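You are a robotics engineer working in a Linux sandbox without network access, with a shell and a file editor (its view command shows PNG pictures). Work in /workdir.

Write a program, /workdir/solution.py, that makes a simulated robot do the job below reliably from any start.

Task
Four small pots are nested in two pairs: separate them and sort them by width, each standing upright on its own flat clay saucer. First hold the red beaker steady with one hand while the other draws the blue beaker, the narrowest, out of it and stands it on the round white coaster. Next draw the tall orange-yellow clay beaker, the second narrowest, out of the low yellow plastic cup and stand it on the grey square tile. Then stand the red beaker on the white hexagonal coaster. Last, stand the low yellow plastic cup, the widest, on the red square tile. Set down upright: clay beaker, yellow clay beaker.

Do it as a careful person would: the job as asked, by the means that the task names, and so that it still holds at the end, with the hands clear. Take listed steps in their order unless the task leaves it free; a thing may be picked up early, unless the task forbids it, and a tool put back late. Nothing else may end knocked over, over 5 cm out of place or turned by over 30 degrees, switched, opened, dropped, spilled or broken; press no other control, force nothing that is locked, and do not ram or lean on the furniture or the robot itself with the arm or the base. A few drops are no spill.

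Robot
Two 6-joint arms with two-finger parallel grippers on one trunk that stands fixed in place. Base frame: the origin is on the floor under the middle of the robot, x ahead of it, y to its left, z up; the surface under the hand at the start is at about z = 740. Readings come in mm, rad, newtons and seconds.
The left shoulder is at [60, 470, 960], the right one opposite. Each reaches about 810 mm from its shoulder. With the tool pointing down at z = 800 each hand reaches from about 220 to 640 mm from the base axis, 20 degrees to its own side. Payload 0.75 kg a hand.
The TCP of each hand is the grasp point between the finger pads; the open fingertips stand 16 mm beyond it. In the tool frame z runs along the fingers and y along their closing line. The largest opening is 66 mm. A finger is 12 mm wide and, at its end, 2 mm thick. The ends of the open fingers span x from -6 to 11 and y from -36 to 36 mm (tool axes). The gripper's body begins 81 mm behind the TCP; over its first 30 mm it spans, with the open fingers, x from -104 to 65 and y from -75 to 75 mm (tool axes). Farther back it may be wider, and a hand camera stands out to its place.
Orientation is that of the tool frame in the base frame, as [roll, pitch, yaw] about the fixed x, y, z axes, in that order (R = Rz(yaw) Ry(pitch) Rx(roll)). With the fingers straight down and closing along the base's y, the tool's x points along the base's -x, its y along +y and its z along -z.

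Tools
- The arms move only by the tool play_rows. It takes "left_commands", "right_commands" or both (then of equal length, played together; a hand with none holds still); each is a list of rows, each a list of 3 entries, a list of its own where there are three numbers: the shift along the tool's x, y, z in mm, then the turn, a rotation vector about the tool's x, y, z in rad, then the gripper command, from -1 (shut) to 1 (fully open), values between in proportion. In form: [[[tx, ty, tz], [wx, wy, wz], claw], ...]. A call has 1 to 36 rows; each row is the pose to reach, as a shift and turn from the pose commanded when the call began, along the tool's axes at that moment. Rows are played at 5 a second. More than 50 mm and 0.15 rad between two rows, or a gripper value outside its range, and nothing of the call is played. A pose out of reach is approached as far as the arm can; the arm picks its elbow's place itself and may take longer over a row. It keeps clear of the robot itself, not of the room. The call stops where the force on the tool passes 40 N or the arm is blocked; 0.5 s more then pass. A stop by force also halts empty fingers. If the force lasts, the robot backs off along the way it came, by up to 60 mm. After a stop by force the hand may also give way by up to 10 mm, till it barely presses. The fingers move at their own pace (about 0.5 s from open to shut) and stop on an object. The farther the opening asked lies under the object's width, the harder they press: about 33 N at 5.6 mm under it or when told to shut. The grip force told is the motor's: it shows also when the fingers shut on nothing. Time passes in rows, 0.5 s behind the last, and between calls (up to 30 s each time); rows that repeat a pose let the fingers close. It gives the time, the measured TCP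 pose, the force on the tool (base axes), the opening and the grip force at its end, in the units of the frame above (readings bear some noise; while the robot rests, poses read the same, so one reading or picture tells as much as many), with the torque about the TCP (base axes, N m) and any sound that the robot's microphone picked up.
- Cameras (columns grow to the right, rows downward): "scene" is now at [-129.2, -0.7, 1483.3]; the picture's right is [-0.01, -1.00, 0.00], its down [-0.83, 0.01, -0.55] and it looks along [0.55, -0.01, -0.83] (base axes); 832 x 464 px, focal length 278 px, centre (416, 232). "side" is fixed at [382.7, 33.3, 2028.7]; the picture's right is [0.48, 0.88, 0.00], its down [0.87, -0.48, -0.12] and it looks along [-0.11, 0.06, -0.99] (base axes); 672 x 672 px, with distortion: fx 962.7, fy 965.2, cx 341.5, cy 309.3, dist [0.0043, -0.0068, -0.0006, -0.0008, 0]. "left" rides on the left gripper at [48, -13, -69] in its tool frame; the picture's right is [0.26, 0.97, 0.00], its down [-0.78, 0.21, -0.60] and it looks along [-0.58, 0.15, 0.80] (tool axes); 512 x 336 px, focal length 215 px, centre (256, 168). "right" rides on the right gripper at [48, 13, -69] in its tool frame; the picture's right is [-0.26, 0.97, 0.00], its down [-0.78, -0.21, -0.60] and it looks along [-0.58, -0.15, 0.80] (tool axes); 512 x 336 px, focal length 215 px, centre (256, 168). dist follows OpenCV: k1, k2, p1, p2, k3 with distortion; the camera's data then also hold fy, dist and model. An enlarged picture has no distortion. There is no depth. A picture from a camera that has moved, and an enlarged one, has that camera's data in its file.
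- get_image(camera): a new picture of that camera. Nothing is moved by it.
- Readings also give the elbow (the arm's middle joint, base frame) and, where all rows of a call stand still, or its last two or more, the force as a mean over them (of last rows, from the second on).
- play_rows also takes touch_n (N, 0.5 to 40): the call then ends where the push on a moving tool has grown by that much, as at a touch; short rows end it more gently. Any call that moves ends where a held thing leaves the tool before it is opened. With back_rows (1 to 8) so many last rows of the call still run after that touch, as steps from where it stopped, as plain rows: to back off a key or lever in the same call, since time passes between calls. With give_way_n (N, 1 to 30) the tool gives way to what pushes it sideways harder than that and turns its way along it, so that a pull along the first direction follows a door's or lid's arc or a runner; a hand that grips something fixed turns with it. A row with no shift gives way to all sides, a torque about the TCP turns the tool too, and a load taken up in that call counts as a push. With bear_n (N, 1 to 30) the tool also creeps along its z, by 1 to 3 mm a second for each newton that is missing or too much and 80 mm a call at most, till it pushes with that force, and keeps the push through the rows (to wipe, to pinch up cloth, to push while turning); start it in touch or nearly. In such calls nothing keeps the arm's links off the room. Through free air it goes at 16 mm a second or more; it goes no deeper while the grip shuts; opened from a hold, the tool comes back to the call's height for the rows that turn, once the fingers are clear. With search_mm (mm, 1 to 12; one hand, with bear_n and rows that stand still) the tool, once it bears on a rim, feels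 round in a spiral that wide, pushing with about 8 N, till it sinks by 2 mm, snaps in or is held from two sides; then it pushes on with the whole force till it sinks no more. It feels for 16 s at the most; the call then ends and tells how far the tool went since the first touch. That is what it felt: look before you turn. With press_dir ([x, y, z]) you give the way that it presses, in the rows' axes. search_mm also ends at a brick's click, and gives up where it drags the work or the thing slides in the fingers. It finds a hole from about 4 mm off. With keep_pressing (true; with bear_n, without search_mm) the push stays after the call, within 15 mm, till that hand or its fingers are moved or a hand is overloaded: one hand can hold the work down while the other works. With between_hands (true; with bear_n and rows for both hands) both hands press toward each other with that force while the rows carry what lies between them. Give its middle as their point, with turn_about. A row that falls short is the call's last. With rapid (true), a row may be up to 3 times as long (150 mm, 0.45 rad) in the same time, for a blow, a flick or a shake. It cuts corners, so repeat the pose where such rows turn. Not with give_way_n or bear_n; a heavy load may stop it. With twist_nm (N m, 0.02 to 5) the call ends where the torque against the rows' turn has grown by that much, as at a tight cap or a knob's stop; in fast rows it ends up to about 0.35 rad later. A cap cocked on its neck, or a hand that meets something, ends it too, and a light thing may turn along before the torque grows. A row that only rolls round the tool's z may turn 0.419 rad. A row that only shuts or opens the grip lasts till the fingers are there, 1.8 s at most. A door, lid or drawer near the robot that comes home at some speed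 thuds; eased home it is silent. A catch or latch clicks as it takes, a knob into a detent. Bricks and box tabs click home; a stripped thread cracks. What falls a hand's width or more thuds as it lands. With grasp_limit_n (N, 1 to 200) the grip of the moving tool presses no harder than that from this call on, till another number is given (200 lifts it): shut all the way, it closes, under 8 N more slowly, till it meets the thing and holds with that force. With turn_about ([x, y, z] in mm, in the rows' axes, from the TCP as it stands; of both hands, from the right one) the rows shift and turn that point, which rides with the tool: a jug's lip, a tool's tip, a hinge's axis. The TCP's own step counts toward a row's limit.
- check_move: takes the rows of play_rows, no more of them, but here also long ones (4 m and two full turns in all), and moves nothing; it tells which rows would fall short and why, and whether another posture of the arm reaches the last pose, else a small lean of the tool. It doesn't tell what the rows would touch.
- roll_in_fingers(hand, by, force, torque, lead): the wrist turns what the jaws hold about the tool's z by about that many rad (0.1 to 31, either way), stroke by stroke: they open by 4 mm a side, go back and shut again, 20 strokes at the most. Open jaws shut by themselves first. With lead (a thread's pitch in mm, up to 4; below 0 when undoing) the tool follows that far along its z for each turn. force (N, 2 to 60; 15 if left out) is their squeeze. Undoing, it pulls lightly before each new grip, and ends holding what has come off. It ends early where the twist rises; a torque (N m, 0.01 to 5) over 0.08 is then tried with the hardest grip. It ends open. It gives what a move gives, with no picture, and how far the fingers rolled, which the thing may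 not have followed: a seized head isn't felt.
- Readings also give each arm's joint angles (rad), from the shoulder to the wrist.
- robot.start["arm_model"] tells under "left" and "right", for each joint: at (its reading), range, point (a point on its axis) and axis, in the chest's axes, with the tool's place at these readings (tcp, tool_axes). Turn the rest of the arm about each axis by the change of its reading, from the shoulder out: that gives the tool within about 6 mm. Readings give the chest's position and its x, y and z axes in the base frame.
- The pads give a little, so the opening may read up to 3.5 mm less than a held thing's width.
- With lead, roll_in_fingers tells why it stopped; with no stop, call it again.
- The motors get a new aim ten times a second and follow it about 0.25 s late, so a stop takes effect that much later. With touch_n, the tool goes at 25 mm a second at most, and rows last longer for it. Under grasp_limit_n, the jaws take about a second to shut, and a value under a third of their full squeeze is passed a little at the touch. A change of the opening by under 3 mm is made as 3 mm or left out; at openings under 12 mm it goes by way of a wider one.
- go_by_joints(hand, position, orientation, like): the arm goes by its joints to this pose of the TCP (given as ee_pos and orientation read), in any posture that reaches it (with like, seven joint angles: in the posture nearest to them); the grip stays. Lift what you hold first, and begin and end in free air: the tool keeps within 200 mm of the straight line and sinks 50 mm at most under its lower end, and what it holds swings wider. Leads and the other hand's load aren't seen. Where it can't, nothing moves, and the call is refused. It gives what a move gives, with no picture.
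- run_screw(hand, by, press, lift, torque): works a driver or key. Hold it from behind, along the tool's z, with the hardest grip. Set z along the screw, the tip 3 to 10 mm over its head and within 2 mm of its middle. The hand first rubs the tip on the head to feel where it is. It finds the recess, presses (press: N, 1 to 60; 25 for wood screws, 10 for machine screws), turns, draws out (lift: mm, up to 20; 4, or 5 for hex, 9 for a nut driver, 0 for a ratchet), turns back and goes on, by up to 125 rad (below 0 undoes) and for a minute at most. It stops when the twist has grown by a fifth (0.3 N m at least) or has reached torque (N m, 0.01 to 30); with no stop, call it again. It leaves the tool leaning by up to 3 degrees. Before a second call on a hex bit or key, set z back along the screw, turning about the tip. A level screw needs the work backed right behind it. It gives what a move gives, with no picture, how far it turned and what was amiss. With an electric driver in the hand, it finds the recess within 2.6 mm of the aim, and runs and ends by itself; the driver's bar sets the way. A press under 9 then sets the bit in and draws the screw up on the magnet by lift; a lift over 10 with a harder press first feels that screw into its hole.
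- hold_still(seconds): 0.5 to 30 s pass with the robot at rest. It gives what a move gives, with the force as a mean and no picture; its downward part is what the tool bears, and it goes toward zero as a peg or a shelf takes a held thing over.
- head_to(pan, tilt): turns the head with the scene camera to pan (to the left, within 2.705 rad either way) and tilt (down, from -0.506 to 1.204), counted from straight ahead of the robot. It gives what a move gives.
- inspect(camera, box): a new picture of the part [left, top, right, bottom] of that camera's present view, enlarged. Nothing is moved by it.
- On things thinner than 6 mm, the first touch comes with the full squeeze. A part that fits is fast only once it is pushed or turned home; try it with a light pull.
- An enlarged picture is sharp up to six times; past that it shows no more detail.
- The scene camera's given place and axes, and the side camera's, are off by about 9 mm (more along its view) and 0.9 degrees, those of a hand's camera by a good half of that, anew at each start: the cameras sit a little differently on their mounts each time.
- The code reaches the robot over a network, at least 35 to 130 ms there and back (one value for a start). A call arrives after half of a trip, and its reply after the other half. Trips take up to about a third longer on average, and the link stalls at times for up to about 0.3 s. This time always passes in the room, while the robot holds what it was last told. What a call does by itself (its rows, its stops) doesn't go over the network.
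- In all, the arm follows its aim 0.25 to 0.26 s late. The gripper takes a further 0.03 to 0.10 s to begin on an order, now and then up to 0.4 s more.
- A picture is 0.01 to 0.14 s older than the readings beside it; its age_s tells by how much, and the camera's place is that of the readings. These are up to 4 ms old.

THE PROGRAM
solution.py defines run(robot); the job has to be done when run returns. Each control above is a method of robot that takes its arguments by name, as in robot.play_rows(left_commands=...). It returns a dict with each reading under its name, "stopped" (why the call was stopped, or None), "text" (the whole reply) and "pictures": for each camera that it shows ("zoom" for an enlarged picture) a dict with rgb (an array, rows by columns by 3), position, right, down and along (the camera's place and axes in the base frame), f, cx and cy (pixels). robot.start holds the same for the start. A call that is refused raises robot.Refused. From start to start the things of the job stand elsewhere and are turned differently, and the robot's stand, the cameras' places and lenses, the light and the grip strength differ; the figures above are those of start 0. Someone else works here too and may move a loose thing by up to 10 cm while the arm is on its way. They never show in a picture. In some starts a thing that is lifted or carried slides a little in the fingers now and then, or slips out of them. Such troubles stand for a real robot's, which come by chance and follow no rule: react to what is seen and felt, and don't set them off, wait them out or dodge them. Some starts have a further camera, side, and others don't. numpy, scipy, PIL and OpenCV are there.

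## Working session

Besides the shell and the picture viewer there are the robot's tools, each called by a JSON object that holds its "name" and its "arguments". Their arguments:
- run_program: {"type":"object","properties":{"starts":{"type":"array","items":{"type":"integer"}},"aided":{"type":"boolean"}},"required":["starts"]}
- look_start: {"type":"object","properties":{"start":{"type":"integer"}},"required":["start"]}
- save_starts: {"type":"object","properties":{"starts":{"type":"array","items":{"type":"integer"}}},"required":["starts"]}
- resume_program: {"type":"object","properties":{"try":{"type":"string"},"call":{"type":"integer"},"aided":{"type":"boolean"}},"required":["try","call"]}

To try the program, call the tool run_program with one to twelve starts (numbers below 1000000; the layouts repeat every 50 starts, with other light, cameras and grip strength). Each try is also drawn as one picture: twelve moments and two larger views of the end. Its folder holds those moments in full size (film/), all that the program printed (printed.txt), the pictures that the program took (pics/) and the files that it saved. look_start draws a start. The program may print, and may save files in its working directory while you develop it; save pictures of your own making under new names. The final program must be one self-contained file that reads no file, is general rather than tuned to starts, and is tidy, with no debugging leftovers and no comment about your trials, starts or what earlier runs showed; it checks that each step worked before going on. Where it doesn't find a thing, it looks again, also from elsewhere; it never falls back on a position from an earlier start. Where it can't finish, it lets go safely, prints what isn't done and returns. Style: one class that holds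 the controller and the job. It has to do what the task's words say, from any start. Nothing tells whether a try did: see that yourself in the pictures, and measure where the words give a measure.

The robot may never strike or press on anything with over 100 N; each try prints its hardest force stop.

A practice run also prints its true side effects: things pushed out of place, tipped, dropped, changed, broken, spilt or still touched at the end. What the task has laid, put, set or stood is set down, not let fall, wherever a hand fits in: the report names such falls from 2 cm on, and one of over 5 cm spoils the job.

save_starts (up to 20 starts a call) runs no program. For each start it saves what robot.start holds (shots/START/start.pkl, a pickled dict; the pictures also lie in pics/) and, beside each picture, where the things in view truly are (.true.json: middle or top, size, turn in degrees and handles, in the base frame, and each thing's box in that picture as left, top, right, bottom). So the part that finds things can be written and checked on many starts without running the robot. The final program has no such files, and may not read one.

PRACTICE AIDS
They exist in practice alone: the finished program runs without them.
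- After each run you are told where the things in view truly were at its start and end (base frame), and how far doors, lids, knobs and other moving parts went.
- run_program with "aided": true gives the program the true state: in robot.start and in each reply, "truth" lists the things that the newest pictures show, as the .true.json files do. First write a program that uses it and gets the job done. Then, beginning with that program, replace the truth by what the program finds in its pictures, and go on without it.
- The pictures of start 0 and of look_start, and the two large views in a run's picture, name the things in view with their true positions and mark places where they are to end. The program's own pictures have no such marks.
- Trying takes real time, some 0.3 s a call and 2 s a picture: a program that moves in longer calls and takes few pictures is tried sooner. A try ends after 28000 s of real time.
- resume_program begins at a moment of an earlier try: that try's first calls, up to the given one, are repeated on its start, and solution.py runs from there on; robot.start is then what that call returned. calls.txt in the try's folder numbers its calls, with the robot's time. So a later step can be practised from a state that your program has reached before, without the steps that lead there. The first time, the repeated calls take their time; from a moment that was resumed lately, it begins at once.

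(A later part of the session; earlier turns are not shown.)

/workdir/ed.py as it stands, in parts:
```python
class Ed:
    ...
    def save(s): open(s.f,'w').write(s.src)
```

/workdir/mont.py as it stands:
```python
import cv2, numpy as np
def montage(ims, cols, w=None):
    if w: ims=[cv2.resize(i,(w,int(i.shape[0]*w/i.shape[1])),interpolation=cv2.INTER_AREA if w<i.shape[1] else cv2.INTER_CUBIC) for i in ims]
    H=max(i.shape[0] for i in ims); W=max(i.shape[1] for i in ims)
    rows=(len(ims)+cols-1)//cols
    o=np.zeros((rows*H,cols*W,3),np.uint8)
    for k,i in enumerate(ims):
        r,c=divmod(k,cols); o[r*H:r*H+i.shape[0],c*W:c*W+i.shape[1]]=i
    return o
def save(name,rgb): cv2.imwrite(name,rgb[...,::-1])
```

View /workdir/runs/015_start106/film.png

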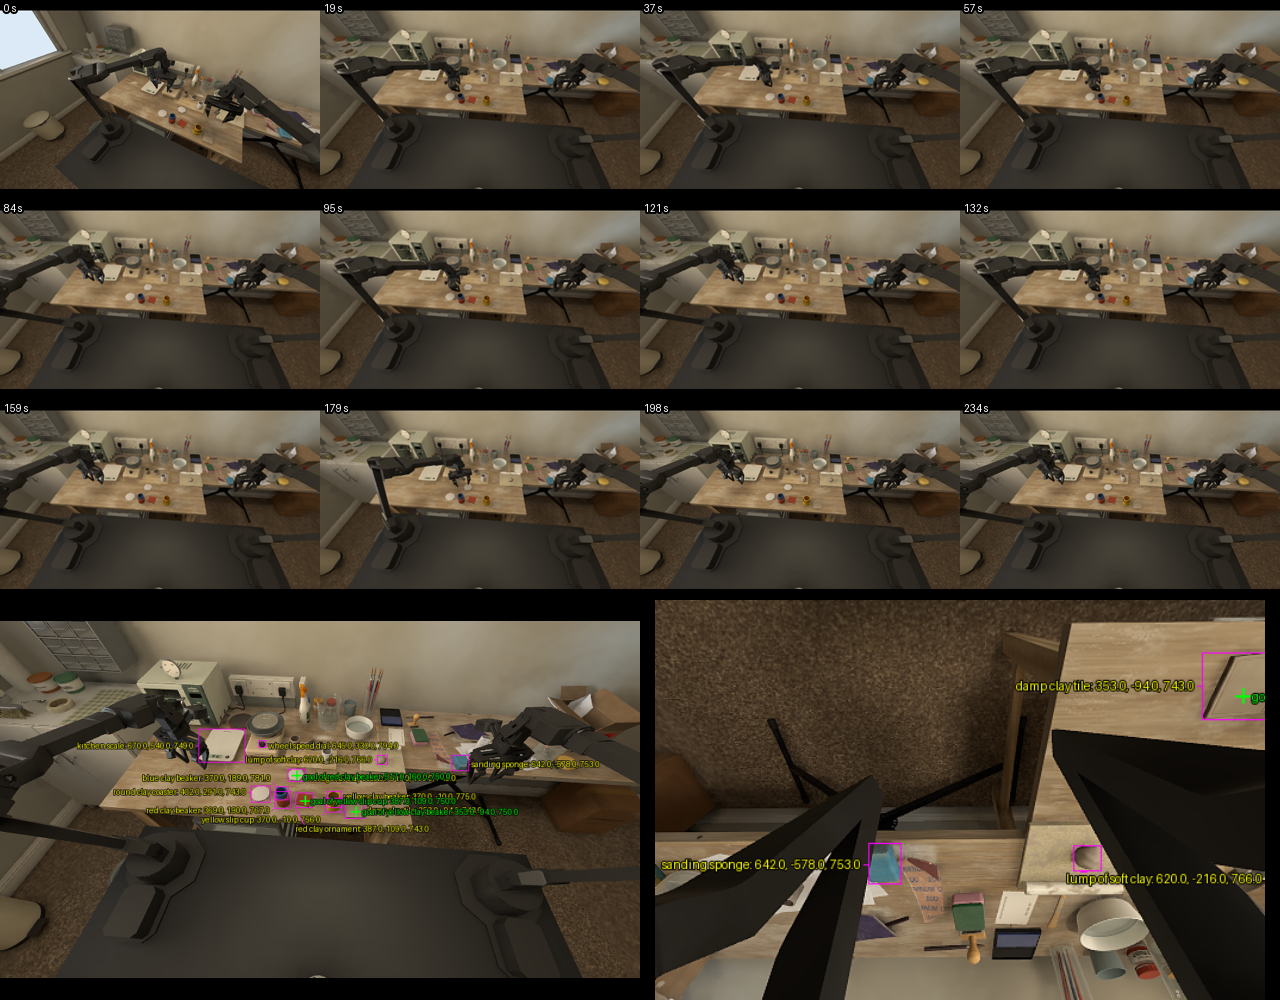

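```bash
cd /workdir && cat t20.py replay.py; python3 - <<'E'
from PIL import Image
d='runs/015_start106/pics/'
ims=[Image.open(d+n) for n in ['011_left.png','014_left.png','016_left.png','019_left.png']]
W=Image.new('RGB',(1024,672+464))
for i,m in enumerate(ims): W.paste(m,(i%2*512,i//2*336))
W.paste(Image.open(d+'007_zoom.png'),(0,672))
W.save('v/a.png')
E
```

```text
import pickle,sys,numpy as np,cv2
from mont import *
d=sys.argv[1]; st,calls=pickle.load(open(f'runs/{d}/log.pkl','rb')); ims=[]
for k in map(int,sys.argv[2:]):
    im=list(calls[k-1][2]['pictures'].values())[0]['rgb']; ims.append(np.clip(im*1.2,0,255).astype(np.uint8))
save('v/a.png',montage(ims,min(len(ims),3),w=450))
"""offline replay of a run with the current sorter.py; stops at call `upto` or when the calls diverge"""
import pickle,sys; import sorter; from sorter import *; from mont import *
np.set_printoptions(suppress=True,linewidth=200,precision=2)
class End(BaseException): pass
class Fake:
    class Refused(Exception): pass
    def __init__(s,d,upto): s.start,s.calls=pickle.load(open(f'runs/{d}/log.pkl','rb')); s.k=0; s.upto=upto
    def __getattr__(s,name):
        def call(**kw):
            if s.k>=min(s.upto,len(s.calls)) or s.calls[s.k][0]!=name: raise End()
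            s.k+=1; return s.calls[s.k-1][2]
        return call
def state(d,upto):
    """calibrated controller at a call, made by feeding all hand pictures in order (independent of job logic)"""
    rb=Fake(d,upto); P=PotSorter(rb); V={h:[] for h in SIDE}; Z=[]; done=set(); P.views=[]
    for k,(n,kw,r) in enumerate(rb.calls[:upto]):
        if isinstance(r,str): continue
        if 'left_ee_pos' in r:
            b={h:P.joints(h) for h in SIDE}; P.readings=r
            for h in SIDE: P.loosen(h,np.linalg.norm(P.joints(h)-b[h]))
        elif n=='get_image' and kw['camera']=='scene': P.scene=make_view(r['pictures']['scene'])
        elif n=='inspect':
            z=make_view(r['pictures']['zoom']); z=seen_from(z,z.pose@small_pose(P.calibration[SCENE]))
            if z.f<1500:
                Z.append(z)
                if len(Z)%4==0:
                    v=top_view(Z[-4:]); P.wood['scene']=wood_tone(log_tones(v.rgb),P.wood['scene'])[:2]; P.bench=P.read_scene(v)
                    if P.map is None: P.map=P.bench; P.map.grain=grain(v.light,v.wood)
                    else: P.update(P.bench)
            else: P.views.append(P.read_scene(z))
        elif n=='get_image':
            h=kw['camera']; rb.k=k; v=P.hand_view(h); V[h].append(v); P.views.append(v)
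            if len(V[h])==1: P.wood[h]=wood_tone(log_tones(v.rgb),WOOD)[:2]
            if h not in done and sum(w.matched for w in V[h])>=4 and P.match_fingers(h,V[h]): done.add(h)
    return P
def draw(P,name,pose,v,reach=2.):
    im=np.ascontiguousarray(np.clip(v.rgb*1.3,0,255).astype(np.uint8)); pts,nr=outline(v,place(pose,surface(name)),96); cl=P.visible(name,v,pts,nr)
    px,sc=project(v,pts),v.f/depth(v,pts); off,fall=find_edges(v.signal[name],px,nr,sc,reach)
    for p,c,o,f in zip(px,cl,off,fall):
        if np.abs(p).max()<3000: cv2.circle(im,tuple(p.round().astype(int)),2,(90,90,90) if not c else (0,255,0) if f>.25 and abs(o)<1.5 else (255,0,255),-1)
    return im
```

View /workdir/v/a.png

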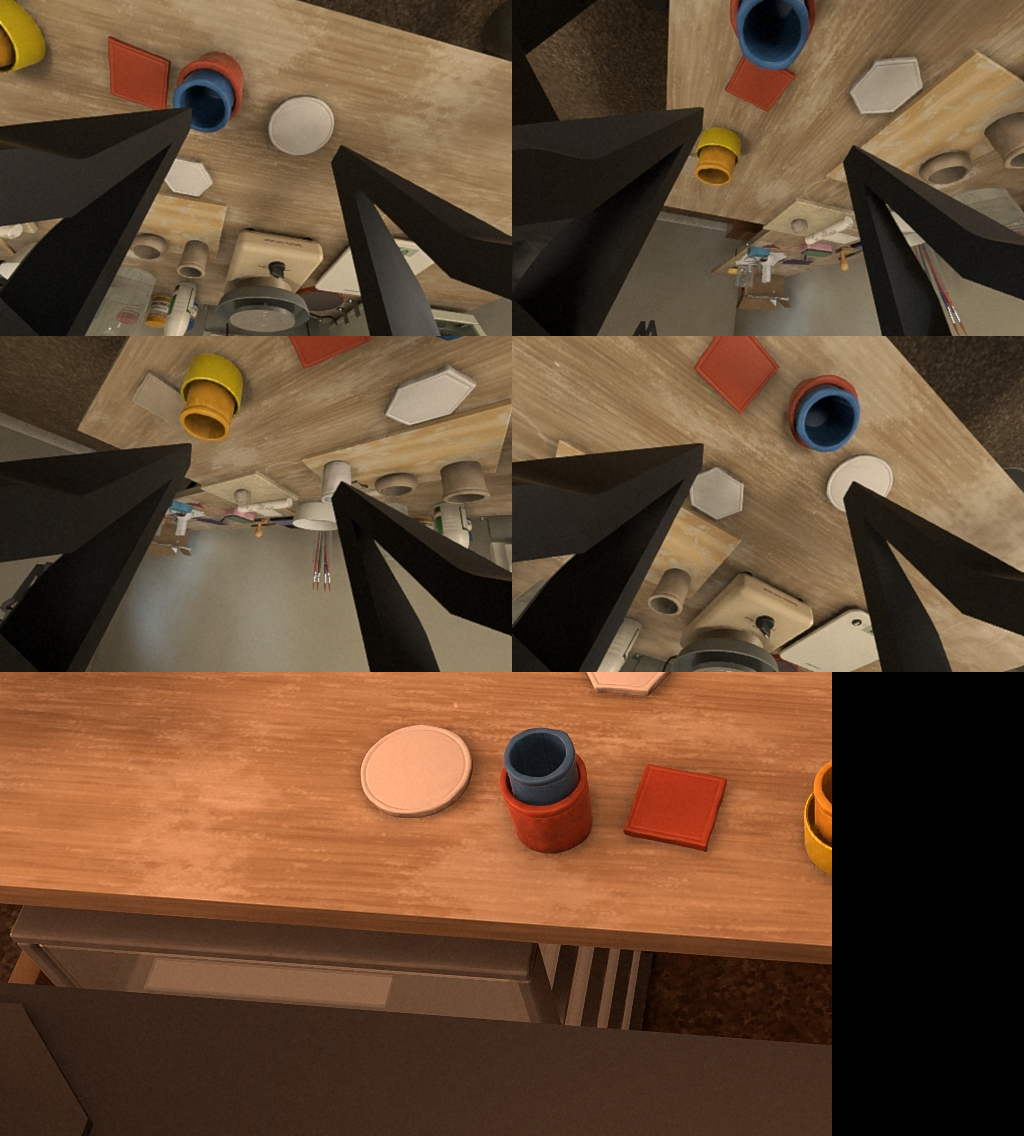

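```bash
cd /workdir && grep -n -v "move\|settle\|view" runs/015_start115/log.txt | sed -n 1,140p | cut -c1-170
```

```text
3:[2 8s] CALIBRATE
12:[16 29s] fingers left True [1.4 1.8 5.5]
22:[25 54s] fingers right True [  0.5  -2.9 -11.4]
24:[26 59s] SURVEY
25:[30 59s] update 
26:      red [363. 192. 740.] err [-6.4  2.5 -0.5] tilt 0.0/0 
27:      yellow [363.  -5. 740.] err [-6.8  4.5  0.3] tilt 0.0/0 
28:      orange [363.  -6. 744.] err [-6.7  4.3 -0.1] tilt 0.0/0 
29:      blue [362. 192. 746.] err [-7.6  3.2  0.3] tilt 0.0/0 
30:      round [401. 343. 740.] err [-8.9  0.5  0.5] tilt 0.0/0 
31:      hexagon [490. 142. 740.] err [-9.6  3.1  0.5] tilt 0.0/0 
32:      tile [507.  -9. 740.] err [-8.4  4.5  0.5] tilt 0.0/0 
33:      grey [ 455. -152.  740.] err [-7.4  6.4  0.5] tilt 0.0/0
34:[30 59s] PLAN blue 12.5 left h-130 t40 c0.9 > left h-120 t40 c1.0 right h50 t58 c5.8
35:[30 59s] GRASP red
38:[33 71s]   track red True shown 0.42 sup 0.95 err [-6.   0.2 -0.5] tilt 0.0/0
42:[38 77s]   nudge [-2.2  2.   5.7]
43:[38 77s]   track red True shown 1.30 sup 0.91 err [-6.5 -0.3 -0.5] tilt 0.0/0
48:[43 82s]   nudge [-2.3  0.   3.8]
49:[43 82s]   track red True shown 1.25 sup 0.87 err [-5.   0.5 -0.5] tilt 0.0/0
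54:[49 89s]   nudge [-0.5  0.2  3.5]
55:[49 89s]   track red True shown 0.95 sup 0.85 err [-4.5  0.8 -0.5] tilt 0.0/0
57:[52 94s]   fingers right 0 52.5 32.9
59:[53 96s] GRASP blue
62:[56 102s]   track red True shown 0.12 sup 1.00 err [-5.9 -0.4 -0.5] tilt 0.0/0
63:[56 102s]   track blue True shown 0.50 sup 1.00 err [-5.3 -0.2 -0.7] tilt 0.0/0
66:[59 105s]   track red True shown 0.38 sup 0.81 err [-6.2 -0.5 -0.5] tilt 0.0/0
67:[59 105s]   track blue True shown 0.47 sup 0.98 err [-5.1 -0.  -0.7] tilt 0.0/0
70:[62 108s]   track red True shown 0.58 sup 0.96 err [-5.  -0.6 -0.5] tilt 0.0/0
71:[62 108s]   track blue True shown 0.31 sup 1.00 err [-3.9 -0.3 -0.7] tilt 0.0/0
76:[69 116s]   track red True shown 0.32 sup 0.81 err [-4.5 -0.7 -0.5] tilt 0.0/0
77:[69 116s]   track blue True shown 0.24 sup 0.96 err [-4.1 -0.1 -0.7] tilt 0.0/0
79:[71 120s]   fingers left 0 43.3 32.8
80:[71 120s] LIFT left blue
82:[73 120s]     load blue shown 0.18 sup 1.00 err [-4.   0.3 -1. ] tilt 0.5/1 in hand [43.6  0.1 54.6] foot z 745.7
85:[76 123s]     load blue shown 0.55 sup 1.00 err [-4.2  0.9 -1.4] tilt 1.6/1 in hand [44.   0.3 54.4] foot z 811.3
86:[76 123s] SET_DOWN
89:[79 128s]     load blue shown 1.07 sup 0.93 err [-6.3 -0.4  0.6] tilt 0.1/1 in hand [41.5  0.1 54.3] foot z 776.3
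90:[79 128s]   track round True shown 0.83 sup 1.00 err [-6.6 -0.6  0.5] tilt 0.0/0
94:[84 134s]     load blue shown 1.09 sup 0.90 err [-5.5  1.  -0.1] tilt 0.3/1 in hand [42.4  0.5 55.3] foot z 753.6
95:[84 134s]   track round True shown 0.95 sup 1.00 err [-6.3 -0.1  0.5] tilt 0.0/0
98:[87 136s]     load blue shown 1.11 sup 0.93 err [-5.7  0.8 -0.3] tilt 0.3/1 in hand [42.4  0.4 55.5] foot z 752.4
99:[87 136s]   track round True shown 0.94 sup 1.00 err [-6.2  0.1  0.5] tilt 0.0/0
101:[89 140s]   fingers left 66.0 65.9 0.0
104:[92 150s]   fingers right 66.0 65.9 0.1
107:[94 159s] SURVEY
108:[98 159s] update 
109:      red [365. 193. 740.] err [-4.6  1.2 -0.5] tilt 0.0/0 
110:      yellow [365.  -8. 740.] err [-5.2  2.2  0.3] tilt 0.0/0 
111:      orange [366.  -8. 744.] err [-4.5  2.  -0.1] tilt 0.0/0 
112:      blue [403. 341. 747.] err [-5.   0.5  0.3] tilt 0.0/0 
113:      round [404. 342. 740.] err [-6.3  0.2  0.5] tilt 0.0/0 
114:      hexagon [494. 141. 740.] err [-6.5  1.6  0.5] tilt 0.0/0 
115:      tile [510. -11. 740.] err [-5.5  2.   0.5] tilt 0.0/0 
116:      grey [ 457. -155.  740.] err [-5.3  3.3  0.5] tilt 0.0/0
117:[98 159s] PLAN orange 1.4 right h120 t20 c0.4 > right h110 t20 c0.9 
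118:[98 159s] GRASP orange
121:[101 168s]   track yellow True shown 1.29 sup 0.79 err [-5.6  1.5  0.3] tilt 0.0/0
122:[101 168s]   track orange True shown 1.09 sup 0.89 err [-5.   1.4 -0.1] tilt 0.0/0
126:[105 172s]   track yellow True shown 1.30 sup 0.83 err [-5.6  1.1  0.3] tilt 0.0/0
127:[105 172s]   track orange True shown 1.09 sup 0.81 err [-5.1  0.9 -0.1] tilt 0.0/0
132:[112 181s]   track yellow True shown 1.25 sup 0.84 err [-5.2  1.9  0.3] tilt 0.0/0
133:[112 181s]   track orange True shown 1.01 sup 0.76 err [-4.9  1.4 -0.1] tilt 0.0/0
137:[117 186s]   track yellow True shown 1.00 sup 0.78 err [-5.1  2.4  0.3] tilt 0.0/0
138:[117 186s]   track orange True shown 0.80 sup 0.73 err [-4.8  2.6 -0.1] tilt 0.0/0
139:[118 188s]   fingers right 0 48.8 33.4
140:[118 188s] LIFT right orange
142:[120 188s]     load orange shown 0.56 sup 0.85 err [-3.9  3.2 -1.7] tilt 2.0/0 in hand [19.2 -0.4 53.7] foot z 742.4
145:[123 192s]     load orange shown 1.43 sup 0.96 err [-3.9  2.9 -3.1] tilt 2.7/0 in hand [19.2  1.1 54.1] foot z 789.1
146:[123 192s] SET_DOWN
149:[126 196s]     load orange shown 1.46 sup 0.88 err [-3.2  2.7 -1.7] tilt 0.6/3 in hand [18.5  0.5 53.7] foot z 774.4
150:[126 196s]   track grey True shown 1.27 sup 0.92 err [-5.   2.4  0.5] tilt 0.0/0
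154:[132 203s]     load orange shown 1.41 sup 0.87 err [-3.2  1.6 -2.5] tilt 0.5/2 in hand [18.7  0.4 53.7] foot z 756.6
155:[132 203s]   track grey True shown 1.30 sup 0.92 err [-4.6  2.   0.5] tilt 0.0/0
158:[135 205s]     load orange shown 1.24 sup 0.85 err [-3.2  1.4 -2.6] tilt 1.1/2 in hand [19.3 -0.1 53.5] foot z 750.5
159:[135 205s]   track grey True shown 1.24 sup 0.91 err [-4.4  2.1  0.5] tilt 0.0/0
161:[137 209s]   fingers right 66.0 65.9 0.0
164:[139 217s] SURVEY
165:[143 217s] update 
166:      red [366. 192. 740.] err [-4.2  0.3 -0.5] tilt 0.0/0 
167:      yellow [366.  -8. 740.] err [-4.6  1.7  0.3] tilt 0.0/0 
168:      orange [ 456. -155.  747.] err [-4.3  2.3 -0.1] tilt 0.0/0 
169:      blue [403. 341. 747.] err [-4.6 -0.2  0.3] tilt 0.0/0 
170:      round [404. 342. 740.] err [-5.9 -0.4  0.5] tilt 0.0/0 
171:      hexagon [494. 140. 740.] err [-6.   0.8  0.5] tilt 0.0/0 
172:      tile [510. -12. 740.] err [-5.   1.1  0.5] tilt 0.0/0 
173:      grey [ 458. -156.  740.] err [-4.4  2.4  0.5] tilt 0.0/0
174:[143 217s] PLAN red 3.3 left h-20 t10 c1.4 > left h-10 t10 c1.4 
175:[143 217s] GRASP red
178:[146 223s]   track red True shown 2.00 sup 0.92 err [-3.8  0.4 -0.5] tilt 0.0/0
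181:[149 226s]   track red True shown 1.55 sup 0.91 err [-4.4  0.5 -0.5] tilt 0.0/0
186:[154 232s]   track red True shown 1.12 sup 0.97 err [-4.7  0.7 -0.5] tilt 0.0/0
190:[159 237s]   track red True shown 0.97 sup 0.92 err [-4.9  0.7 -0.5] tilt 0.0/0
191:[160 240s]   fingers left 0 53.6 33.2
192:[160 240s] LIFT left red
194:[162 240s]     load red shown 0.90 sup 0.92 err [-4.4  1.1 -1. ] tilt 0.6/0 in hand [ 8.3  1.4 34.8] foot z 739.5
197:[165 242s]     load red shown 1.04 sup 0.91 err [-4.   1.  -1.3] tilt 1.0/0 in hand [ 8.4  1.3 34.6] foot z 772.2
198:[165 242s] SET_DOWN
201:[168 246s]     load red shown 1.09 sup 0.96 err [-4.7  0.8 -1.9] tilt 1.5/2 in hand [ 8.3  0.8 34.5] foot z 779.7
202:[168 246s]   track hexagon True shown 1.20 sup 1.00 err [-6.6  1.1  0.5] tilt 0.0/0
206:[173 252s]     load red shown 1.10 sup 0.92 err [-4.2  0.7 -1.4] tilt 1.1/1 in hand [ 8.3  0.7 34.7] foot z 756.1
207:[173 252s]   track hexagon True shown 1.16 sup 0.99 err [-6.8  0.9  0.5] tilt 0.0/0
211:[179 258s]     load red shown 1.07 sup 0.88 err [-4.   1.9 -2.8] tilt 0.5/2 in hand [ 8.2  0.6 34.8] foot z 748.7
212:[179 258s]   track hexagon True shown 1.16 sup 0.97 err [-7.3  1.2  0.5] tilt 0.0/0
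214:[181 262s]   fingers left 66.0 65.9 0.1
218:[184 270s] SURVEY
219:[188 270s] update 
220:      red [491. 139. 747.] err [-6.   1.3  0.5] tilt 0.0/0 
221:      yellow [366.  -8. 740.] err [-5.3  2.4  0.3] tilt 0.0/0 
222:      orange [ 455. -154.  747.] err [-5.   3.4 -0.1] tilt 0.0/0 
223:      blue [402. 341. 747.] err [-5.8 -0.2  0.3] tilt 0.0/0 
224:      round [403. 342. 740.] err [-7.  -0.4  0.5] tilt 0.0/0 
225:      hexagon [493. 140. 740.] err [-7.3  1.3  0.5] tilt 0.0/0 
226:      tile [509. -11. 740.] err [-5.8  2.   0.5] tilt 0.0/0 
227:      grey [ 457. -154.  740.] err [-5.   3.5  0.5] tilt 0.0/0
228:[188 270s] PLAN yellow 5.6 right h30 t30 c3.2 > right h20 t30 c2.4 
229:[188 270s] GRASP yellow
232:[191 277s]   track yellow True shown 1.39 sup 0.92 err [-5.6  2.3  0.3] tilt 0.0/0
236:[195 282s]   track yellow True shown 0.94 sup 0.98 err [-5.7  2.1  0.3] tilt 0.0/0
241:[200 288s]   track yellow True shown 1.20 sup 0.99 err [-5.3  2.7  0.3] tilt 0.0/0
246:[205 293s]   track yellow True shown 0.66 sup 0.98 err [-5.7  2.8  0.3] tilt 0.0/0
247:[206 295s]   fingers right 0 59.9 32.9
248:[206 295s] LIFT right yellow
250:[208 295s]     load yellow shown 0.61 sup 1.00 err [-6.1  2.1  0. ] tilt 1.1/0 in hand [14.6  0.2 25.7] foot z 740.8
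253:[211 298s]     load yellow shown 0.97 sup 0.99 err [-5.9  2.1  0.6] tilt 1.9/0 in hand [14.9  0.2 25. ] foot z 776.3
254:[211 298s] PRINT the orange-yellow clay beaker is no longer where it was
255:[211 298s] RESCUE right
256:[215 298s] SET_DOWN
259:[218 308s]     load yellow shown 1.38 sup 0.94 err [-5.6  2.   0.1] tilt 0.9/2 in hand [14.4 -0.  26.6] foot z 764.8
263:[223 313s]     load yellow shown 1.33 sup 0.95 err [-5.5  2.   0.1] tilt 0.7/1 in hand [14.4  0.  27.1] foot z 748.9
267:[230 320s]     load yellow shown 1.14 sup 0.91 err [-5.3  2.7 -0.6] tilt 1.5/1 in hand [14.4 -0.1 27.5] foot z 743.2
269:[232 324s]   fingers right 66.0 65.9 0.0
273:[235 334s] SURVEY
274:[239 334s] update 
275:      red [491. 139. 747.] err [-6.3  1.3  0.5] tilt 0.0/0 
276:      yellow [320.  30. 740.] err [-5.4  2.   0.3] tilt 0.0/0 
277:      blue [402. 341. 747.] err [-5.8 -0.2  0.3] tilt 0.0/0 
278:      round [403. 342. 740.] err [-7.1 -0.3  0.5] tilt 0.0/0 
279:      hexagon [492. 140. 740.] err [-7.6  1.3  0.5] tilt 0.0/0 
280:      tile [509. -11. 740.] err [-6.3  2.1  0.5] tilt 0.0/0 
```

View /workdir/runs/015_start115/film.png

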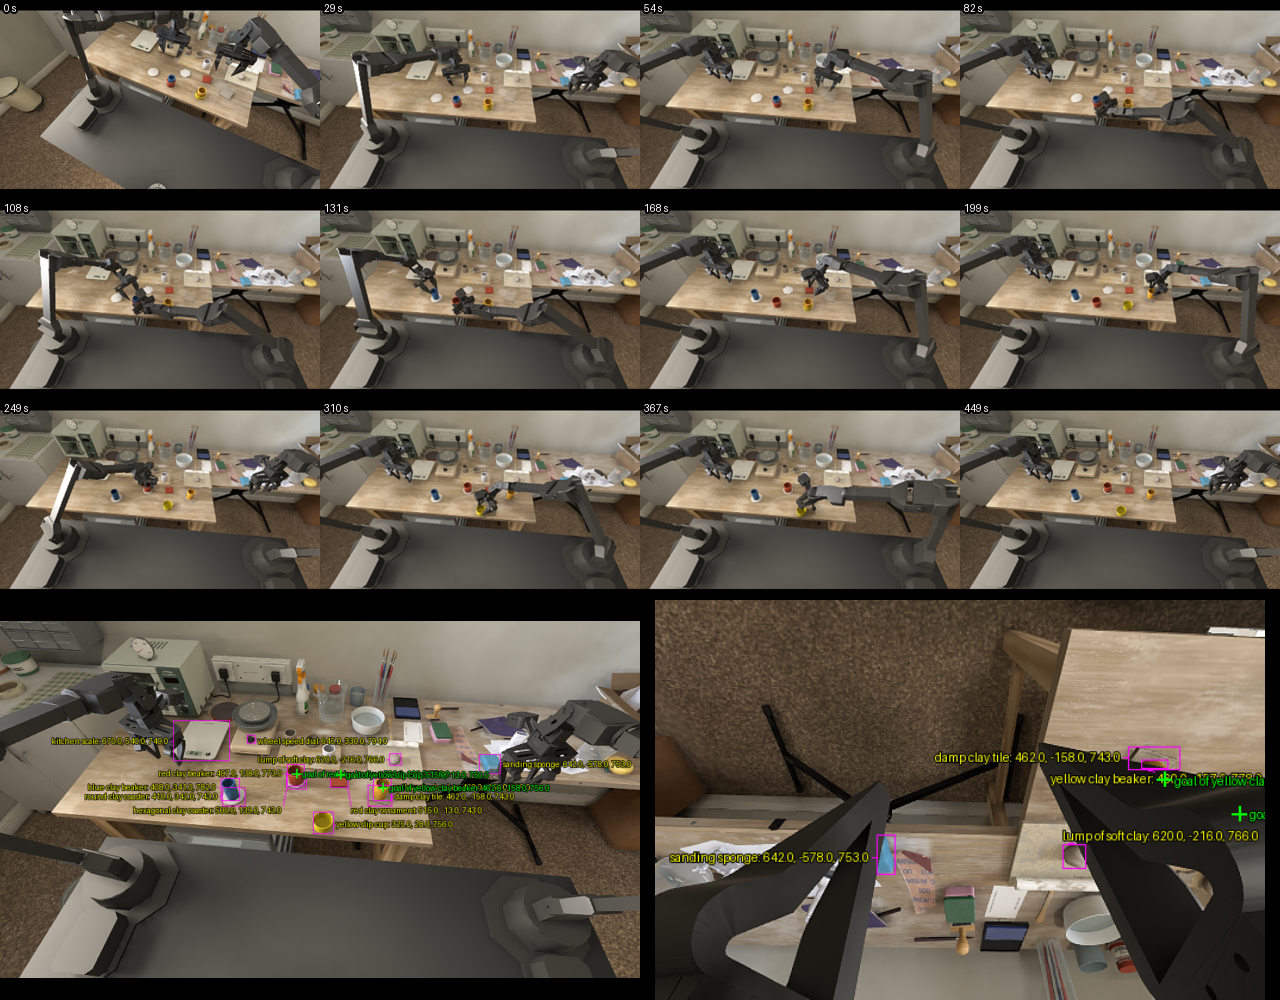

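```bash
cd /workdir && grep -n -v "move\|settle" runs/015_start115/log.txt | sed -n '/\[235 /,$p' | cut -c1-170 | head -60; python3 t20.py 015_start115 211 212 213 214 215 236
```

```text
273:[235 334s] SURVEY
274:[239 334s] update 
275:      red [491. 139. 747.] err [-6.3  1.3  0.5] tilt 0.0/0 
276:      yellow [320.  30. 740.] err [-5.4  2.   0.3] tilt 0.0/0 
277:      blue [402. 341. 747.] err [-5.8 -0.2  0.3] tilt 0.0/0 
278:      round [403. 342. 740.] err [-7.1 -0.3  0.5] tilt 0.0/0 
279:      hexagon [492. 140. 740.] err [-7.6  1.3  0.5] tilt 0.0/0 
280:      tile [509. -11. 740.] err [-6.3  2.1  0.5] tilt 0.0/0 
281:      grey [ 457. -154.  740.] err [-5.5  3.7  0.5] tilt 0.0/0 
282:      orange [ 454. -153.  747.] err [-5.5  3.6 -0.1] tilt 0.0/0
283:[239 334s] PLAN yellow 5.9 right h40 t30 c3.4 > right h20 t30 c2.4 
284:[239 334s] GRASP yellow
286:[241 342s]   view right True [0.7 0.7 2.6]
287:[242 342s]   track yellow True shown 1.12 sup 0.93 err [-5.7  2.2  0.3] tilt 0.0/0
288:[242 342s] PRINT the orange-yellow clay beaker is no longer where it was
290:[243 348s] SURVEY
291:[247 348s] update 
292:      red [491. 139. 747.] err [-6.3  1.3  0.5] tilt 0.0/0 
293:      yellow [320.  30. 740.] err [-5.4  2.   0.3] tilt 0.0/0 
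294:      blue [402. 341. 747.] err [-5.9 -0.2  0.3] tilt 0.0/0 
295:      round [403. 342. 740.] err [-7.1 -0.4  0.5] tilt 0.0/0 
296:      hexagon [492. 140. 740.] err [-7.7  1.3  0.5] tilt 0.0/0 
297:      tile [509. -11. 740.] err [-6.3  2.1  0.5] tilt 0.0/0 
298:      grey [ 456. -154.  740.] err [-5.6  3.7  0.5] tilt 0.0/0 
299:      orange [ 454. -153.  747.] err [-5.6  3.6 -0.1] tilt 0.0/0
300:[247 348s] EXAMINE yellow
302:[249 354s]   view right True [0.1 0.3 0.5]
304:[251 361s] PLAN yellow 5.9 right h40 t30 c3.4 > right h20 t30 c2.4 
305:[251 361s] GRASP yellow
307:[253 367s]   view right True [-0.1  0.8  1.9]
308:[254 367s]   track yellow True shown 1.09 sup 0.89 err [-5.8  2.3  0.2] tilt 0.0/0
309:[254 367s] PRINT the orange-yellow clay beaker is no longer where it was
311:[255 373s] SURVEY
312:[259 373s] update 
313:      red [491. 139. 747.] err [-6.4  1.3  0.5] tilt 0.0/0 
314:      yellow [320.  30. 740.] err [-5.5  2.1  0.3] tilt 0.0/0 
315:      blue [402. 341. 747.] err [-5.9 -0.3  0.3] tilt 0.0/0 
316:      round [403. 342. 740.] err [-7.2 -0.5  0.5] tilt 0.0/0 
317:      hexagon [492. 140. 740.] err [-7.8  1.3  0.5] tilt 0.0/0 
318:      tile [509. -11. 740.] err [-6.5  2.1  0.5] tilt 0.0/0 
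319:      grey [ 456. -154.  740.] err [-5.7  3.8  0.5] tilt 0.0/0 
320:      orange [ 454. -153.  747.] err [-5.9  3.7 -0.1] tilt 0.0/0
321:[259 373s] EXAMINE yellow
323:[261 379s]   view right True [0.3 0.2 0.5]
325:[263 386s] PLAN yellow 5.9 right h40 t30 c3.4 > right h20 t30 c2.4 
326:[263 386s] GRASP yellow
328:[265 392s]   view right True [0.2 0.3 1.1]
329:[266 392s]   track yellow True shown 1.12 sup 0.91 err [-5.8  2.3  0.2] tilt 0.0/0
330:[266 392s] PRINT the orange-yellow clay beaker is no longer where it was
332:[267 398s] SURVEY
333:[271 398s] update 
334:      red [491. 139. 747.] err [-6.5  1.3  0.5] tilt 0.0/0 
335:      yellow [319.  30. 740.] err [-5.5  2.1  0.3] tilt 0.0/0 
336:      blue [402. 341. 747.] err [-5.9 -0.3  0.3] tilt 0.0/0 
337:      round [403. 342. 740.] err [-7.2 -0.5  0.5] tilt 0.0/0 
338:      hexagon [492. 140. 740.] err [-7.9  1.3  0.5] tilt 0.0/0 
339:      tile [508. -11. 740.] err [-6.6  2.1  0.5] tilt 0.0/0 
340:      grey [ 456. -154.  740.] err [-5.8  3.9  0.5] tilt 0.0/0 
341:      orange [ 454. -153.  747.] err [-5.9  3.8 -0.1] tilt 0.0/0
342:[271 398s] EXAMINE yellow
```

View /workdir/v/a.png

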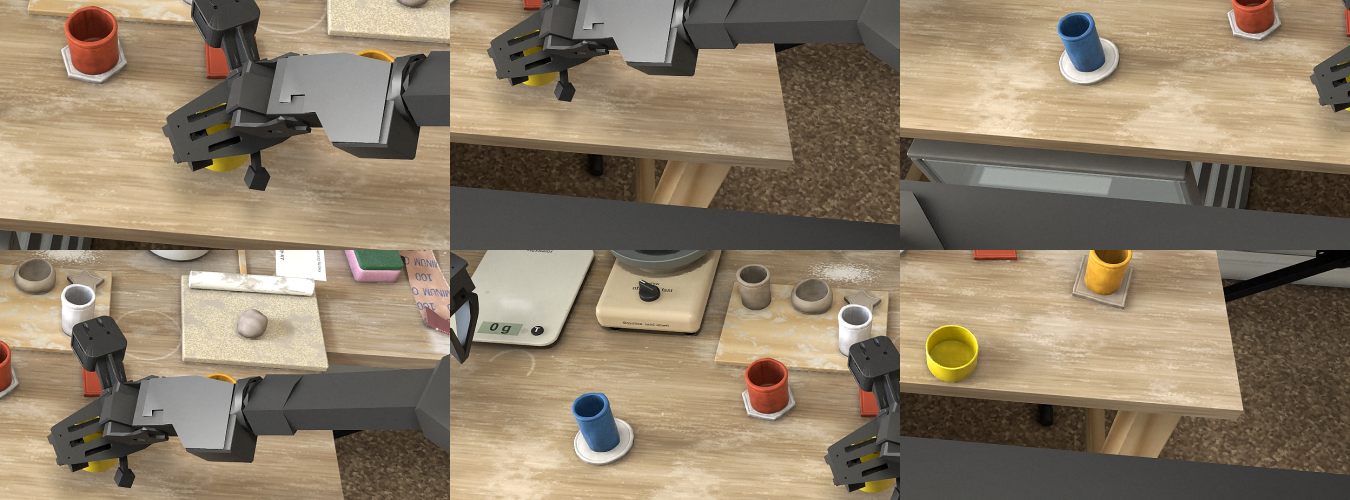

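{"name": "save_starts", "arguments": {"starts": [106,120,121,122,123,124,125,126,127,128,129,130,131,132,133,134,135,136,137,138]}}

```text
shots/106: start.pkl, pics/000_scene.true.json, pics/000_right.true.json, pics/000_left.true.json, pics/000_side.true.json
shots/120: start.pkl, pics/000_scene.true.json, pics/000_right.true.json, pics/000_left.true.json, pics/000_side.true.json
shots/121: start.pkl, pics/000_scene.true.json, pics/000_right.true.json, pics/000_left.true.json, pics/000_side.true.json
shots/122: start.pkl, pics/000_scene.true.json, pics/000_right.true.json, pics/000_left.true.json, pics/000_side.true.json
shots/123: start.pkl, pics/000_scene.true.json, pics/000_right.true.json, pics/000_left.true.json, pics/000_side.true.json
shots/124: start.pkl, pics/000_scene.true.json, pics/000_right.true.json, pics/000_left.true.json, pics/000_side.true.json
shots/125: start.pkl, pics/000_scene.true.json, pics/000_right.true.json, pics/000_left.true.json, pics/000_side.true.json
shots/126: start.pkl, pics/000_scene.true.json, pics/000_right.true.json, pics/000_left.true.json, pics/000_side.true.json
shots/127: start.pkl, pics/000_scene.true.json, pics/000_right.true.json, pics/000_left.true.json, pics/000_side.true.json
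shots/128: start.pkl, pics/000_scene.true.json, pics/000_right.true.json, pics/000_left.true.json, pics/000_side.true.json
shots/129: start.pkl, pics/000_scene.true.json, pics/000_right.true.json, pics/000_left.true.json, pics/000_side.true.json
shots/130: start.pkl, pics/000_scene.true.json, pics/000_right.true.json, pics/000_left.true.json, pics/000_side.true.json
shots/131: start.pkl, pics/000_scene.true.json, pics/000_right.true.json, pics/000_left.true.json, pics/000_side.true.json
shots/132: start.pkl, pics/000_scene.true.json, pics/000_right.true.json, pics/000_left.true.json, pics/000_side.true.json
shots/133: start.pkl, pics/000_scene.true.json, pics/000_right.true.json, pics/000_left.true.json, pics/000_side.true.json
shots/134: start.pkl, pics/000_scene.true.json, pics/000_right.true.json, pics/000_left.true.json, pics/000_side.true.json
shots/135: start.pkl, pics/000_scene.true.json, pics/000_right.true.json, pics/000_left.true.json, pics/000_side.true.json
shots/136: start.pkl, pics/000_scene.true.json, pics/000_right.true.json, pics/000_left.true.json, pics/000_side.true.json
shots/137: start.pkl, pics/000_scene.true.json, pics/000_right.true.json, pics/000_left.true.json, pics/000_side.true.json
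shots/138: start.pkl, pics/000_scene.true.json, pics/000_right.true.json, pics/000_left.true.json, pics/000_side.true.json
```

```bash
cd /workdir; ls shots | wc -l; df -h /workdir | tail -1; du -sh runs shots
```

```text
60
/dev/vda        252G   14G   68G  17% /
12G	runs
305M	shots
```

{"name": "save_starts", "arguments": {"starts": [150,151,152,153,154,155,156,157,158,159,160,161,162,163,164,165,166,167,168,169]}}

```text
shots/150: start.pkl, pics/000_scene.true.json, pics/000_right.true.json, pics/000_left.true.json, pics/000_side.true.json
shots/151: start.pkl, pics/000_scene.true.json, pics/000_right.true.json, pics/000_left.true.json, pics/000_side.true.json
shots/152: start.pkl, pics/000_scene.true.json, pics/000_right.true.json, pics/000_left.true.json, pics/000_side.true.json
shots/153: start.pkl, pics/000_scene.true.json, pics/000_right.true.json, pics/000_left.true.json, pics/000_side.true.json
shots/154: start.pkl, pics/000_scene.true.json, pics/000_right.true.json, pics/000_left.true.json, pics/000_side.true.json
shots/155: start.pkl, pics/000_scene.true.json, pics/000_right.true.json, pics/000_left.true.json, pics/000_side.true.json
shots/156: start.pkl, pics/000_scene.true.json, pics/000_right.true.json, pics/000_left.true.json, pics/000_side.true.json
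shots/157: start.pkl, pics/000_scene.true.json, pics/000_right.true.json, pics/000_left.true.json, pics/000_side.true.json
shots/158: start.pkl, pics/000_scene.true.json, pics/000_right.true.json, pics/000_left.true.json, pics/000_side.true.json
shots/159: start.pkl, pics/000_scene.true.json, pics/000_right.true.json, pics/000_left.true.json, pics/000_side.true.json
shots/160: start.pkl, pics/000_scene.true.json, pics/000_right.true.json, pics/000_left.true.json, pics/000_side.true.json
shots/161: start.pkl, pics/000_scene.true.json, pics/000_right.true.json, pics/000_left.true.json, pics/000_side.true.json
shots/162: start.pkl, pics/000_scene.true.json, pics/000_right.true.json, pics/000_left.true.json, pics/000_side.true.json
shots/163: start.pkl, pics/000_scene.true.json, pics/000_right.true.json, pics/000_left.true.json, pics/000_side.true.json
shots/164: start.pkl, pics/000_scene.true.json, pics/000_right.true.json, pics/000_left.true.json, pics/000_side.true.json
shots/165: start.pkl, pics/000_scene.true.json, pics/000_right.true.json, pics/000_left.true.json, pics/000_side.true.json
shots/166: start.pkl, pics/000_scene.true.json, pics/000_right.true.json, pics/000_left.true.json, pics/000_side.true.json
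shots/167: start.pkl, pics/000_scene.true.json, pics/000_right.true.json, pics/000_left.true.json, pics/000_side.true.json
shots/168: start.pkl, pics/000_scene.true.json, pics/000_right.true.json, pics/000_left.true.json, pics/000_side.true.json
shots/169: start.pkl, pics/000_scene.true.json, pics/000_right.true.json, pics/000_left.true.json, pics/000_side.true.json
```

{"name": "save_starts", "arguments": {"starts": [170,171,172,173,174,175,176,177,178,179,180,181,182,183,184,185,186,187,188,189]}}

```text
shots/170: start.pkl, pics/000_scene.true.json, pics/000_right.true.json, pics/000_left.true.json, pics/000_side.true.json
shots/171: start.pkl, pics/000_scene.true.json, pics/000_right.true.json, pics/000_left.true.json, pics/000_side.true.json
shots/172: start.pkl, pics/000_scene.true.json, pics/000_right.true.json, pics/000_left.true.json, pics/000_side.true.json
shots/173: start.pkl, pics/000_scene.true.json, pics/000_right.true.json, pics/000_left.true.json, pics/000_side.true.json
shots/174: start.pkl, pics/000_scene.true.json, pics/000_right.true.json, pics/000_left.true.json, pics/000_side.true.json
shots/175: start.pkl, pics/000_scene.true.json, pics/000_right.true.json, pics/000_left.true.json, pics/000_side.true.json
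shots/176: start.pkl, pics/000_scene.true.json, pics/000_right.true.json, pics/000_left.true.json, pics/000_side.true.json
shots/177: start.pkl, pics/000_scene.true.json, pics/000_right.true.json, pics/000_left.true.json, pics/000_side.true.json
shots/178: start.pkl, pics/000_scene.true.json, pics/000_right.true.json, pics/000_left.true.json, pics/000_side.true.json
shots/179: start.pkl, pics/000_scene.true.json, pics/000_right.true.json, pics/000_left.true.json, pics/000_side.true.json
shots/180: start.pkl, pics/000_scene.true.json, pics/000_right.true.json, pics/000_left.true.json, pics/000_side.true.json
shots/181: start.pkl, pics/000_scene.true.json, pics/000_right.true.json, pics/000_left.true.json, pics/000_side.true.json
shots/182: start.pkl, pics/000_scene.true.json, pics/000_right.true.json, pics/000_left.true.json, pics/000_side.true.json
shots/183: start.pkl, pics/000_scene.true.json, pics/000_right.true.json, pics/000_left.true.json, pics/000_side.true.json
shots/184: start.pkl, pics/000_scene.true.json, pics/000_right.true.json, pics/000_left.true.json, pics/000_side.true.json
shots/185: start.pkl, pics/000_scene.true.json, pics/000_right.true.json, pics/000_left.true.json, pics/000_side.true.json
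shots/186: start.pkl, pics/000_scene.true.json, pics/000_right.true.json, pics/000_left.true.json, pics/000_side.true.json
shots/187: start.pkl, pics/000_scene.true.json, pics/000_right.true.json, pics/000_left.true.json, pics/000_side.true.json
shots/188: start.pkl, pics/000_scene.true.json, pics/000_right.true.json, pics/000_left.true.json, pics/000_side.true.json
shots/189: start.pkl, pics/000_scene.true.json, pics/000_right.true.json, pics/000_left.true.json, pics/000_side.true.json
```

{"name": "save_starts", "arguments": {"starts": [200,201,202,203,204,205,206,207,208,209,210,211,212,213,214,215,216,217,218,219]}}

```text
shots/200: start.pkl, pics/000_scene.true.json, pics/000_right.true.json, pics/000_left.true.json, pics/000_side.true.json
shots/201: start.pkl, pics/000_scene.true.json, pics/000_right.true.json, pics/000_left.true.json, pics/000_side.true.json
shots/202: start.pkl, pics/000_scene.true.json, pics/000_right.true.json, pics/000_left.true.json, pics/000_side.true.json
shots/203: start.pkl, pics/000_scene.true.json, pics/000_right.true.json, pics/000_left.true.json, pics/000_side.true.json
shots/204: start.pkl, pics/000_scene.true.json, pics/000_right.true.json, pics/000_left.true.json, pics/000_side.true.json
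shots/205: start.pkl, pics/000_scene.true.json, pics/000_right.true.json, pics/000_left.true.json, pics/000_side.true.json
shots/206: start.pkl, pics/000_scene.true.json, pics/000_right.true.json, pics/000_left.true.json, pics/000_side.true.json
shots/207: start.pkl, pics/000_scene.true.json, pics/000_right.true.json, pics/000_left.true.json, pics/000_side.true.json
shots/208: start.pkl, pics/000_scene.true.json, pics/000_right.true.json, pics/000_left.true.json, pics/000_side.true.json
shots/209: start.pkl, pics/000_scene.true.json, pics/000_right.true.json, pics/000_left.true.json, pics/000_side.true.json
shots/210: start.pkl, pics/000_scene.true.json, pics/000_right.true.json, pics/000_left.true.json, pics/000_side.true.json
shots/211: start.pkl, pics/000_scene.true.json, pics/000_right.true.json, pics/000_left.true.json, pics/000_side.true.json
shots/212: start.pkl, pics/000_scene.true.json, pics/000_right.true.json, pics/000_left.true.json, pics/000_side.true.json
shots/213: start.pkl, pics/000_scene.true.json, pics/000_right.true.json, pics/000_left.true.json, pics/000_side.true.json
shots/214: start.pkl, pics/000_scene.true.json, pics/000_right.true.json, pics/000_left.true.json, pics/000_side.true.json
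shots/215: start.pkl, pics/000_scene.true.json, pics/000_right.true.json, pics/000_left.true.json, pics/000_side.true.json
shots/216: start.pkl, pics/000_scene.true.json, pics/000_right.true.json, pics/000_left.true.json, pics/000_side.true.json
shots/217: start.pkl, pics/000_scene.true.json, pics/000_right.true.json, pics/000_left.true.json, pics/000_side.true.json
shots/218: start.pkl, pics/000_scene.true.json, pics/000_right.true.json, pics/000_left.true.json, pics/000_side.true.json
shots/219: start.pkl, pics/000_scene.true.json, pics/000_right.true.json, pics/000_left.true.json, pics/000_side.true.json
```

{"name": "save_starts", "arguments": {"starts": [220,221,222,223,224,225,226,227,228,229,230,231,232,233,234,235,236,237,238,239]}}

```text
shots/220: start.pkl, pics/000_scene.true.json, pics/000_right.true.json, pics/000_left.true.json, pics/000_side.true.json
shots/221: start.pkl, pics/000_scene.true.json, pics/000_right.true.json, pics/000_left.true.json, pics/000_side.true.json
shots/222: start.pkl, pics/000_scene.true.json, pics/000_right.true.json, pics/000_left.true.json, pics/000_side.true.json
shots/223: start.pkl, pics/000_scene.true.json, pics/000_right.true.json, pics/000_left.true.json, pics/000_side.true.json
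shots/224: start.pkl, pics/000_scene.true.json, pics/000_right.true.json, pics/000_left.true.json, pics/000_side.true.json
shots/225: start.pkl, pics/000_scene.true.json, pics/000_right.true.json, pics/000_left.true.json, pics/000_side.true.json
shots/226: start.pkl, pics/000_scene.true.json, pics/000_right.true.json, pics/000_left.true.json, pics/000_side.true.json
shots/227: start.pkl, pics/000_scene.true.json, pics/000_right.true.json, pics/000_left.true.json, pics/000_side.true.json
shots/228: start.pkl, pics/000_scene.true.json, pics/000_right.true.json, pics/000_left.true.json, pics/000_side.true.json
shots/229: start.pkl, pics/000_scene.true.json, pics/000_right.true.json, pics/000_left.true.json, pics/000_side.true.json
shots/230: start.pkl, pics/000_scene.true.json, pics/000_right.true.json, pics/000_left.true.json, pics/000_side.true.json
shots/231: start.pkl, pics/000_scene.true.json, pics/000_right.true.json, pics/000_left.true.json, pics/000_side.true.json
shots/232: start.pkl, pics/000_scene.true.json, pics/000_right.true.json, pics/000_left.true.json, pics/000_side.true.json
shots/233: start.pkl, pics/000_scene.true.json, pics/000_right.true.json, pics/000_left.true.json, pics/000_side.true.json
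shots/234: start.pkl, pics/000_scene.true.json, pics/000_right.true.json, pics/000_left.true.json, pics/000_side.true.json
shots/235: start.pkl, pics/000_scene.true.json, pics/000_right.true.json, pics/000_left.true.json, pics/000_side.true.json
shots/236: start.pkl, pics/000_scene.true.json, pics/000_right.true.json, pics/000_left.true.json, pics/000_side.true.json
shots/237: start.pkl, pics/000_scene.true.json, pics/000_right.true.json, pics/000_left.true.json, pics/000_side.true.json
shots/238: start.pkl, pics/000_scene.true.json, pics/000_right.true.json, pics/000_left.true.json, pics/000_side.true.json
shots/239: start.pkl, pics/000_scene.true.json, pics/000_right.true.json, pics/000_left.true.json, pics/000_side.true.json
```

{"name": "save_starts", "arguments": {"starts": [250,251,252,253,254,255,256,257,258,259,260,261,262,263,264,265,266,267,268,269]}}

```text
shots/250: start.pkl, pics/000_scene.true.json, pics/000_right.true.json, pics/000_left.true.json, pics/000_side.true.json
shots/251: start.pkl, pics/000_scene.true.json, pics/000_right.true.json, pics/000_left.true.json, pics/000_side.true.json
shots/252: start.pkl, pics/000_scene.true.json, pics/000_right.true.json, pics/000_left.true.json, pics/000_side.true.json
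shots/253: start.pkl, pics/000_scene.true.json, pics/000_right.true.json, pics/000_left.true.json, pics/000_side.true.json
shots/254: start.pkl, pics/000_scene.true.json, pics/000_right.true.json, pics/000_left.true.json, pics/000_side.true.json
shots/255: start.pkl, pics/000_scene.true.json, pics/000_right.true.json, pics/000_left.true.json, pics/000_side.true.json
shots/256: start.pkl, pics/000_scene.true.json, pics/000_right.true.json, pics/000_left.true.json, pics/000_side.true.json
shots/257: start.pkl, pics/000_scene.true.json, pics/000_right.true.json, pics/000_left.true.json, pics/000_side.true.json
shots/258: start.pkl, pics/000_scene.true.json, pics/000_right.true.json, pics/000_left.true.json, pics/000_side.true.json
shots/259: start.pkl, pics/000_scene.true.json, pics/000_right.true.json, pics/000_left.true.json, pics/000_side.true.json
shots/260: start.pkl, pics/000_scene.true.json, pics/000_right.true.json, pics/000_left.true.json, pics/000_side.true.json
shots/261: start.pkl, pics/000_scene.true.json, pics/000_right.true.json, pics/000_left.true.json, pics/000_side.true.json
shots/262: start.pkl, pics/000_scene.true.json, pics/000_right.true.json, pics/000_left.true.json, pics/000_side.true.json
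shots/263: start.pkl, pics/000_scene.true.json, pics/000_right.true.json, pics/000_left.true.json, pics/000_side.true.json
shots/264: start.pkl, pics/000_scene.true.json, pics/000_right.true.json, pics/000_left.true.json, pics/000_side.true.json
shots/265: start.pkl, pics/000_scene.true.json, pics/000_right.true.json, pics/000_left.true.json, pics/000_side.true.json
shots/266: start.pkl, pics/000_scene.true.json, pics/000_right.true.json, pics/000_left.true.json, pics/000_side.true.json
shots/267: start.pkl, pics/000_scene.true.json, pics/000_right.true.json, pics/000_left.true.json, pics/000_side.true.json
shots/268: start.pkl, pics/000_scene.true.json, pics/000_right.true.json, pics/000_left.true.json, pics/000_side.true.json
shots/269: start.pkl, pics/000_scene.true.json, pics/000_right.true.json, pics/000_left.true.json, pics/000_side.true.json
```

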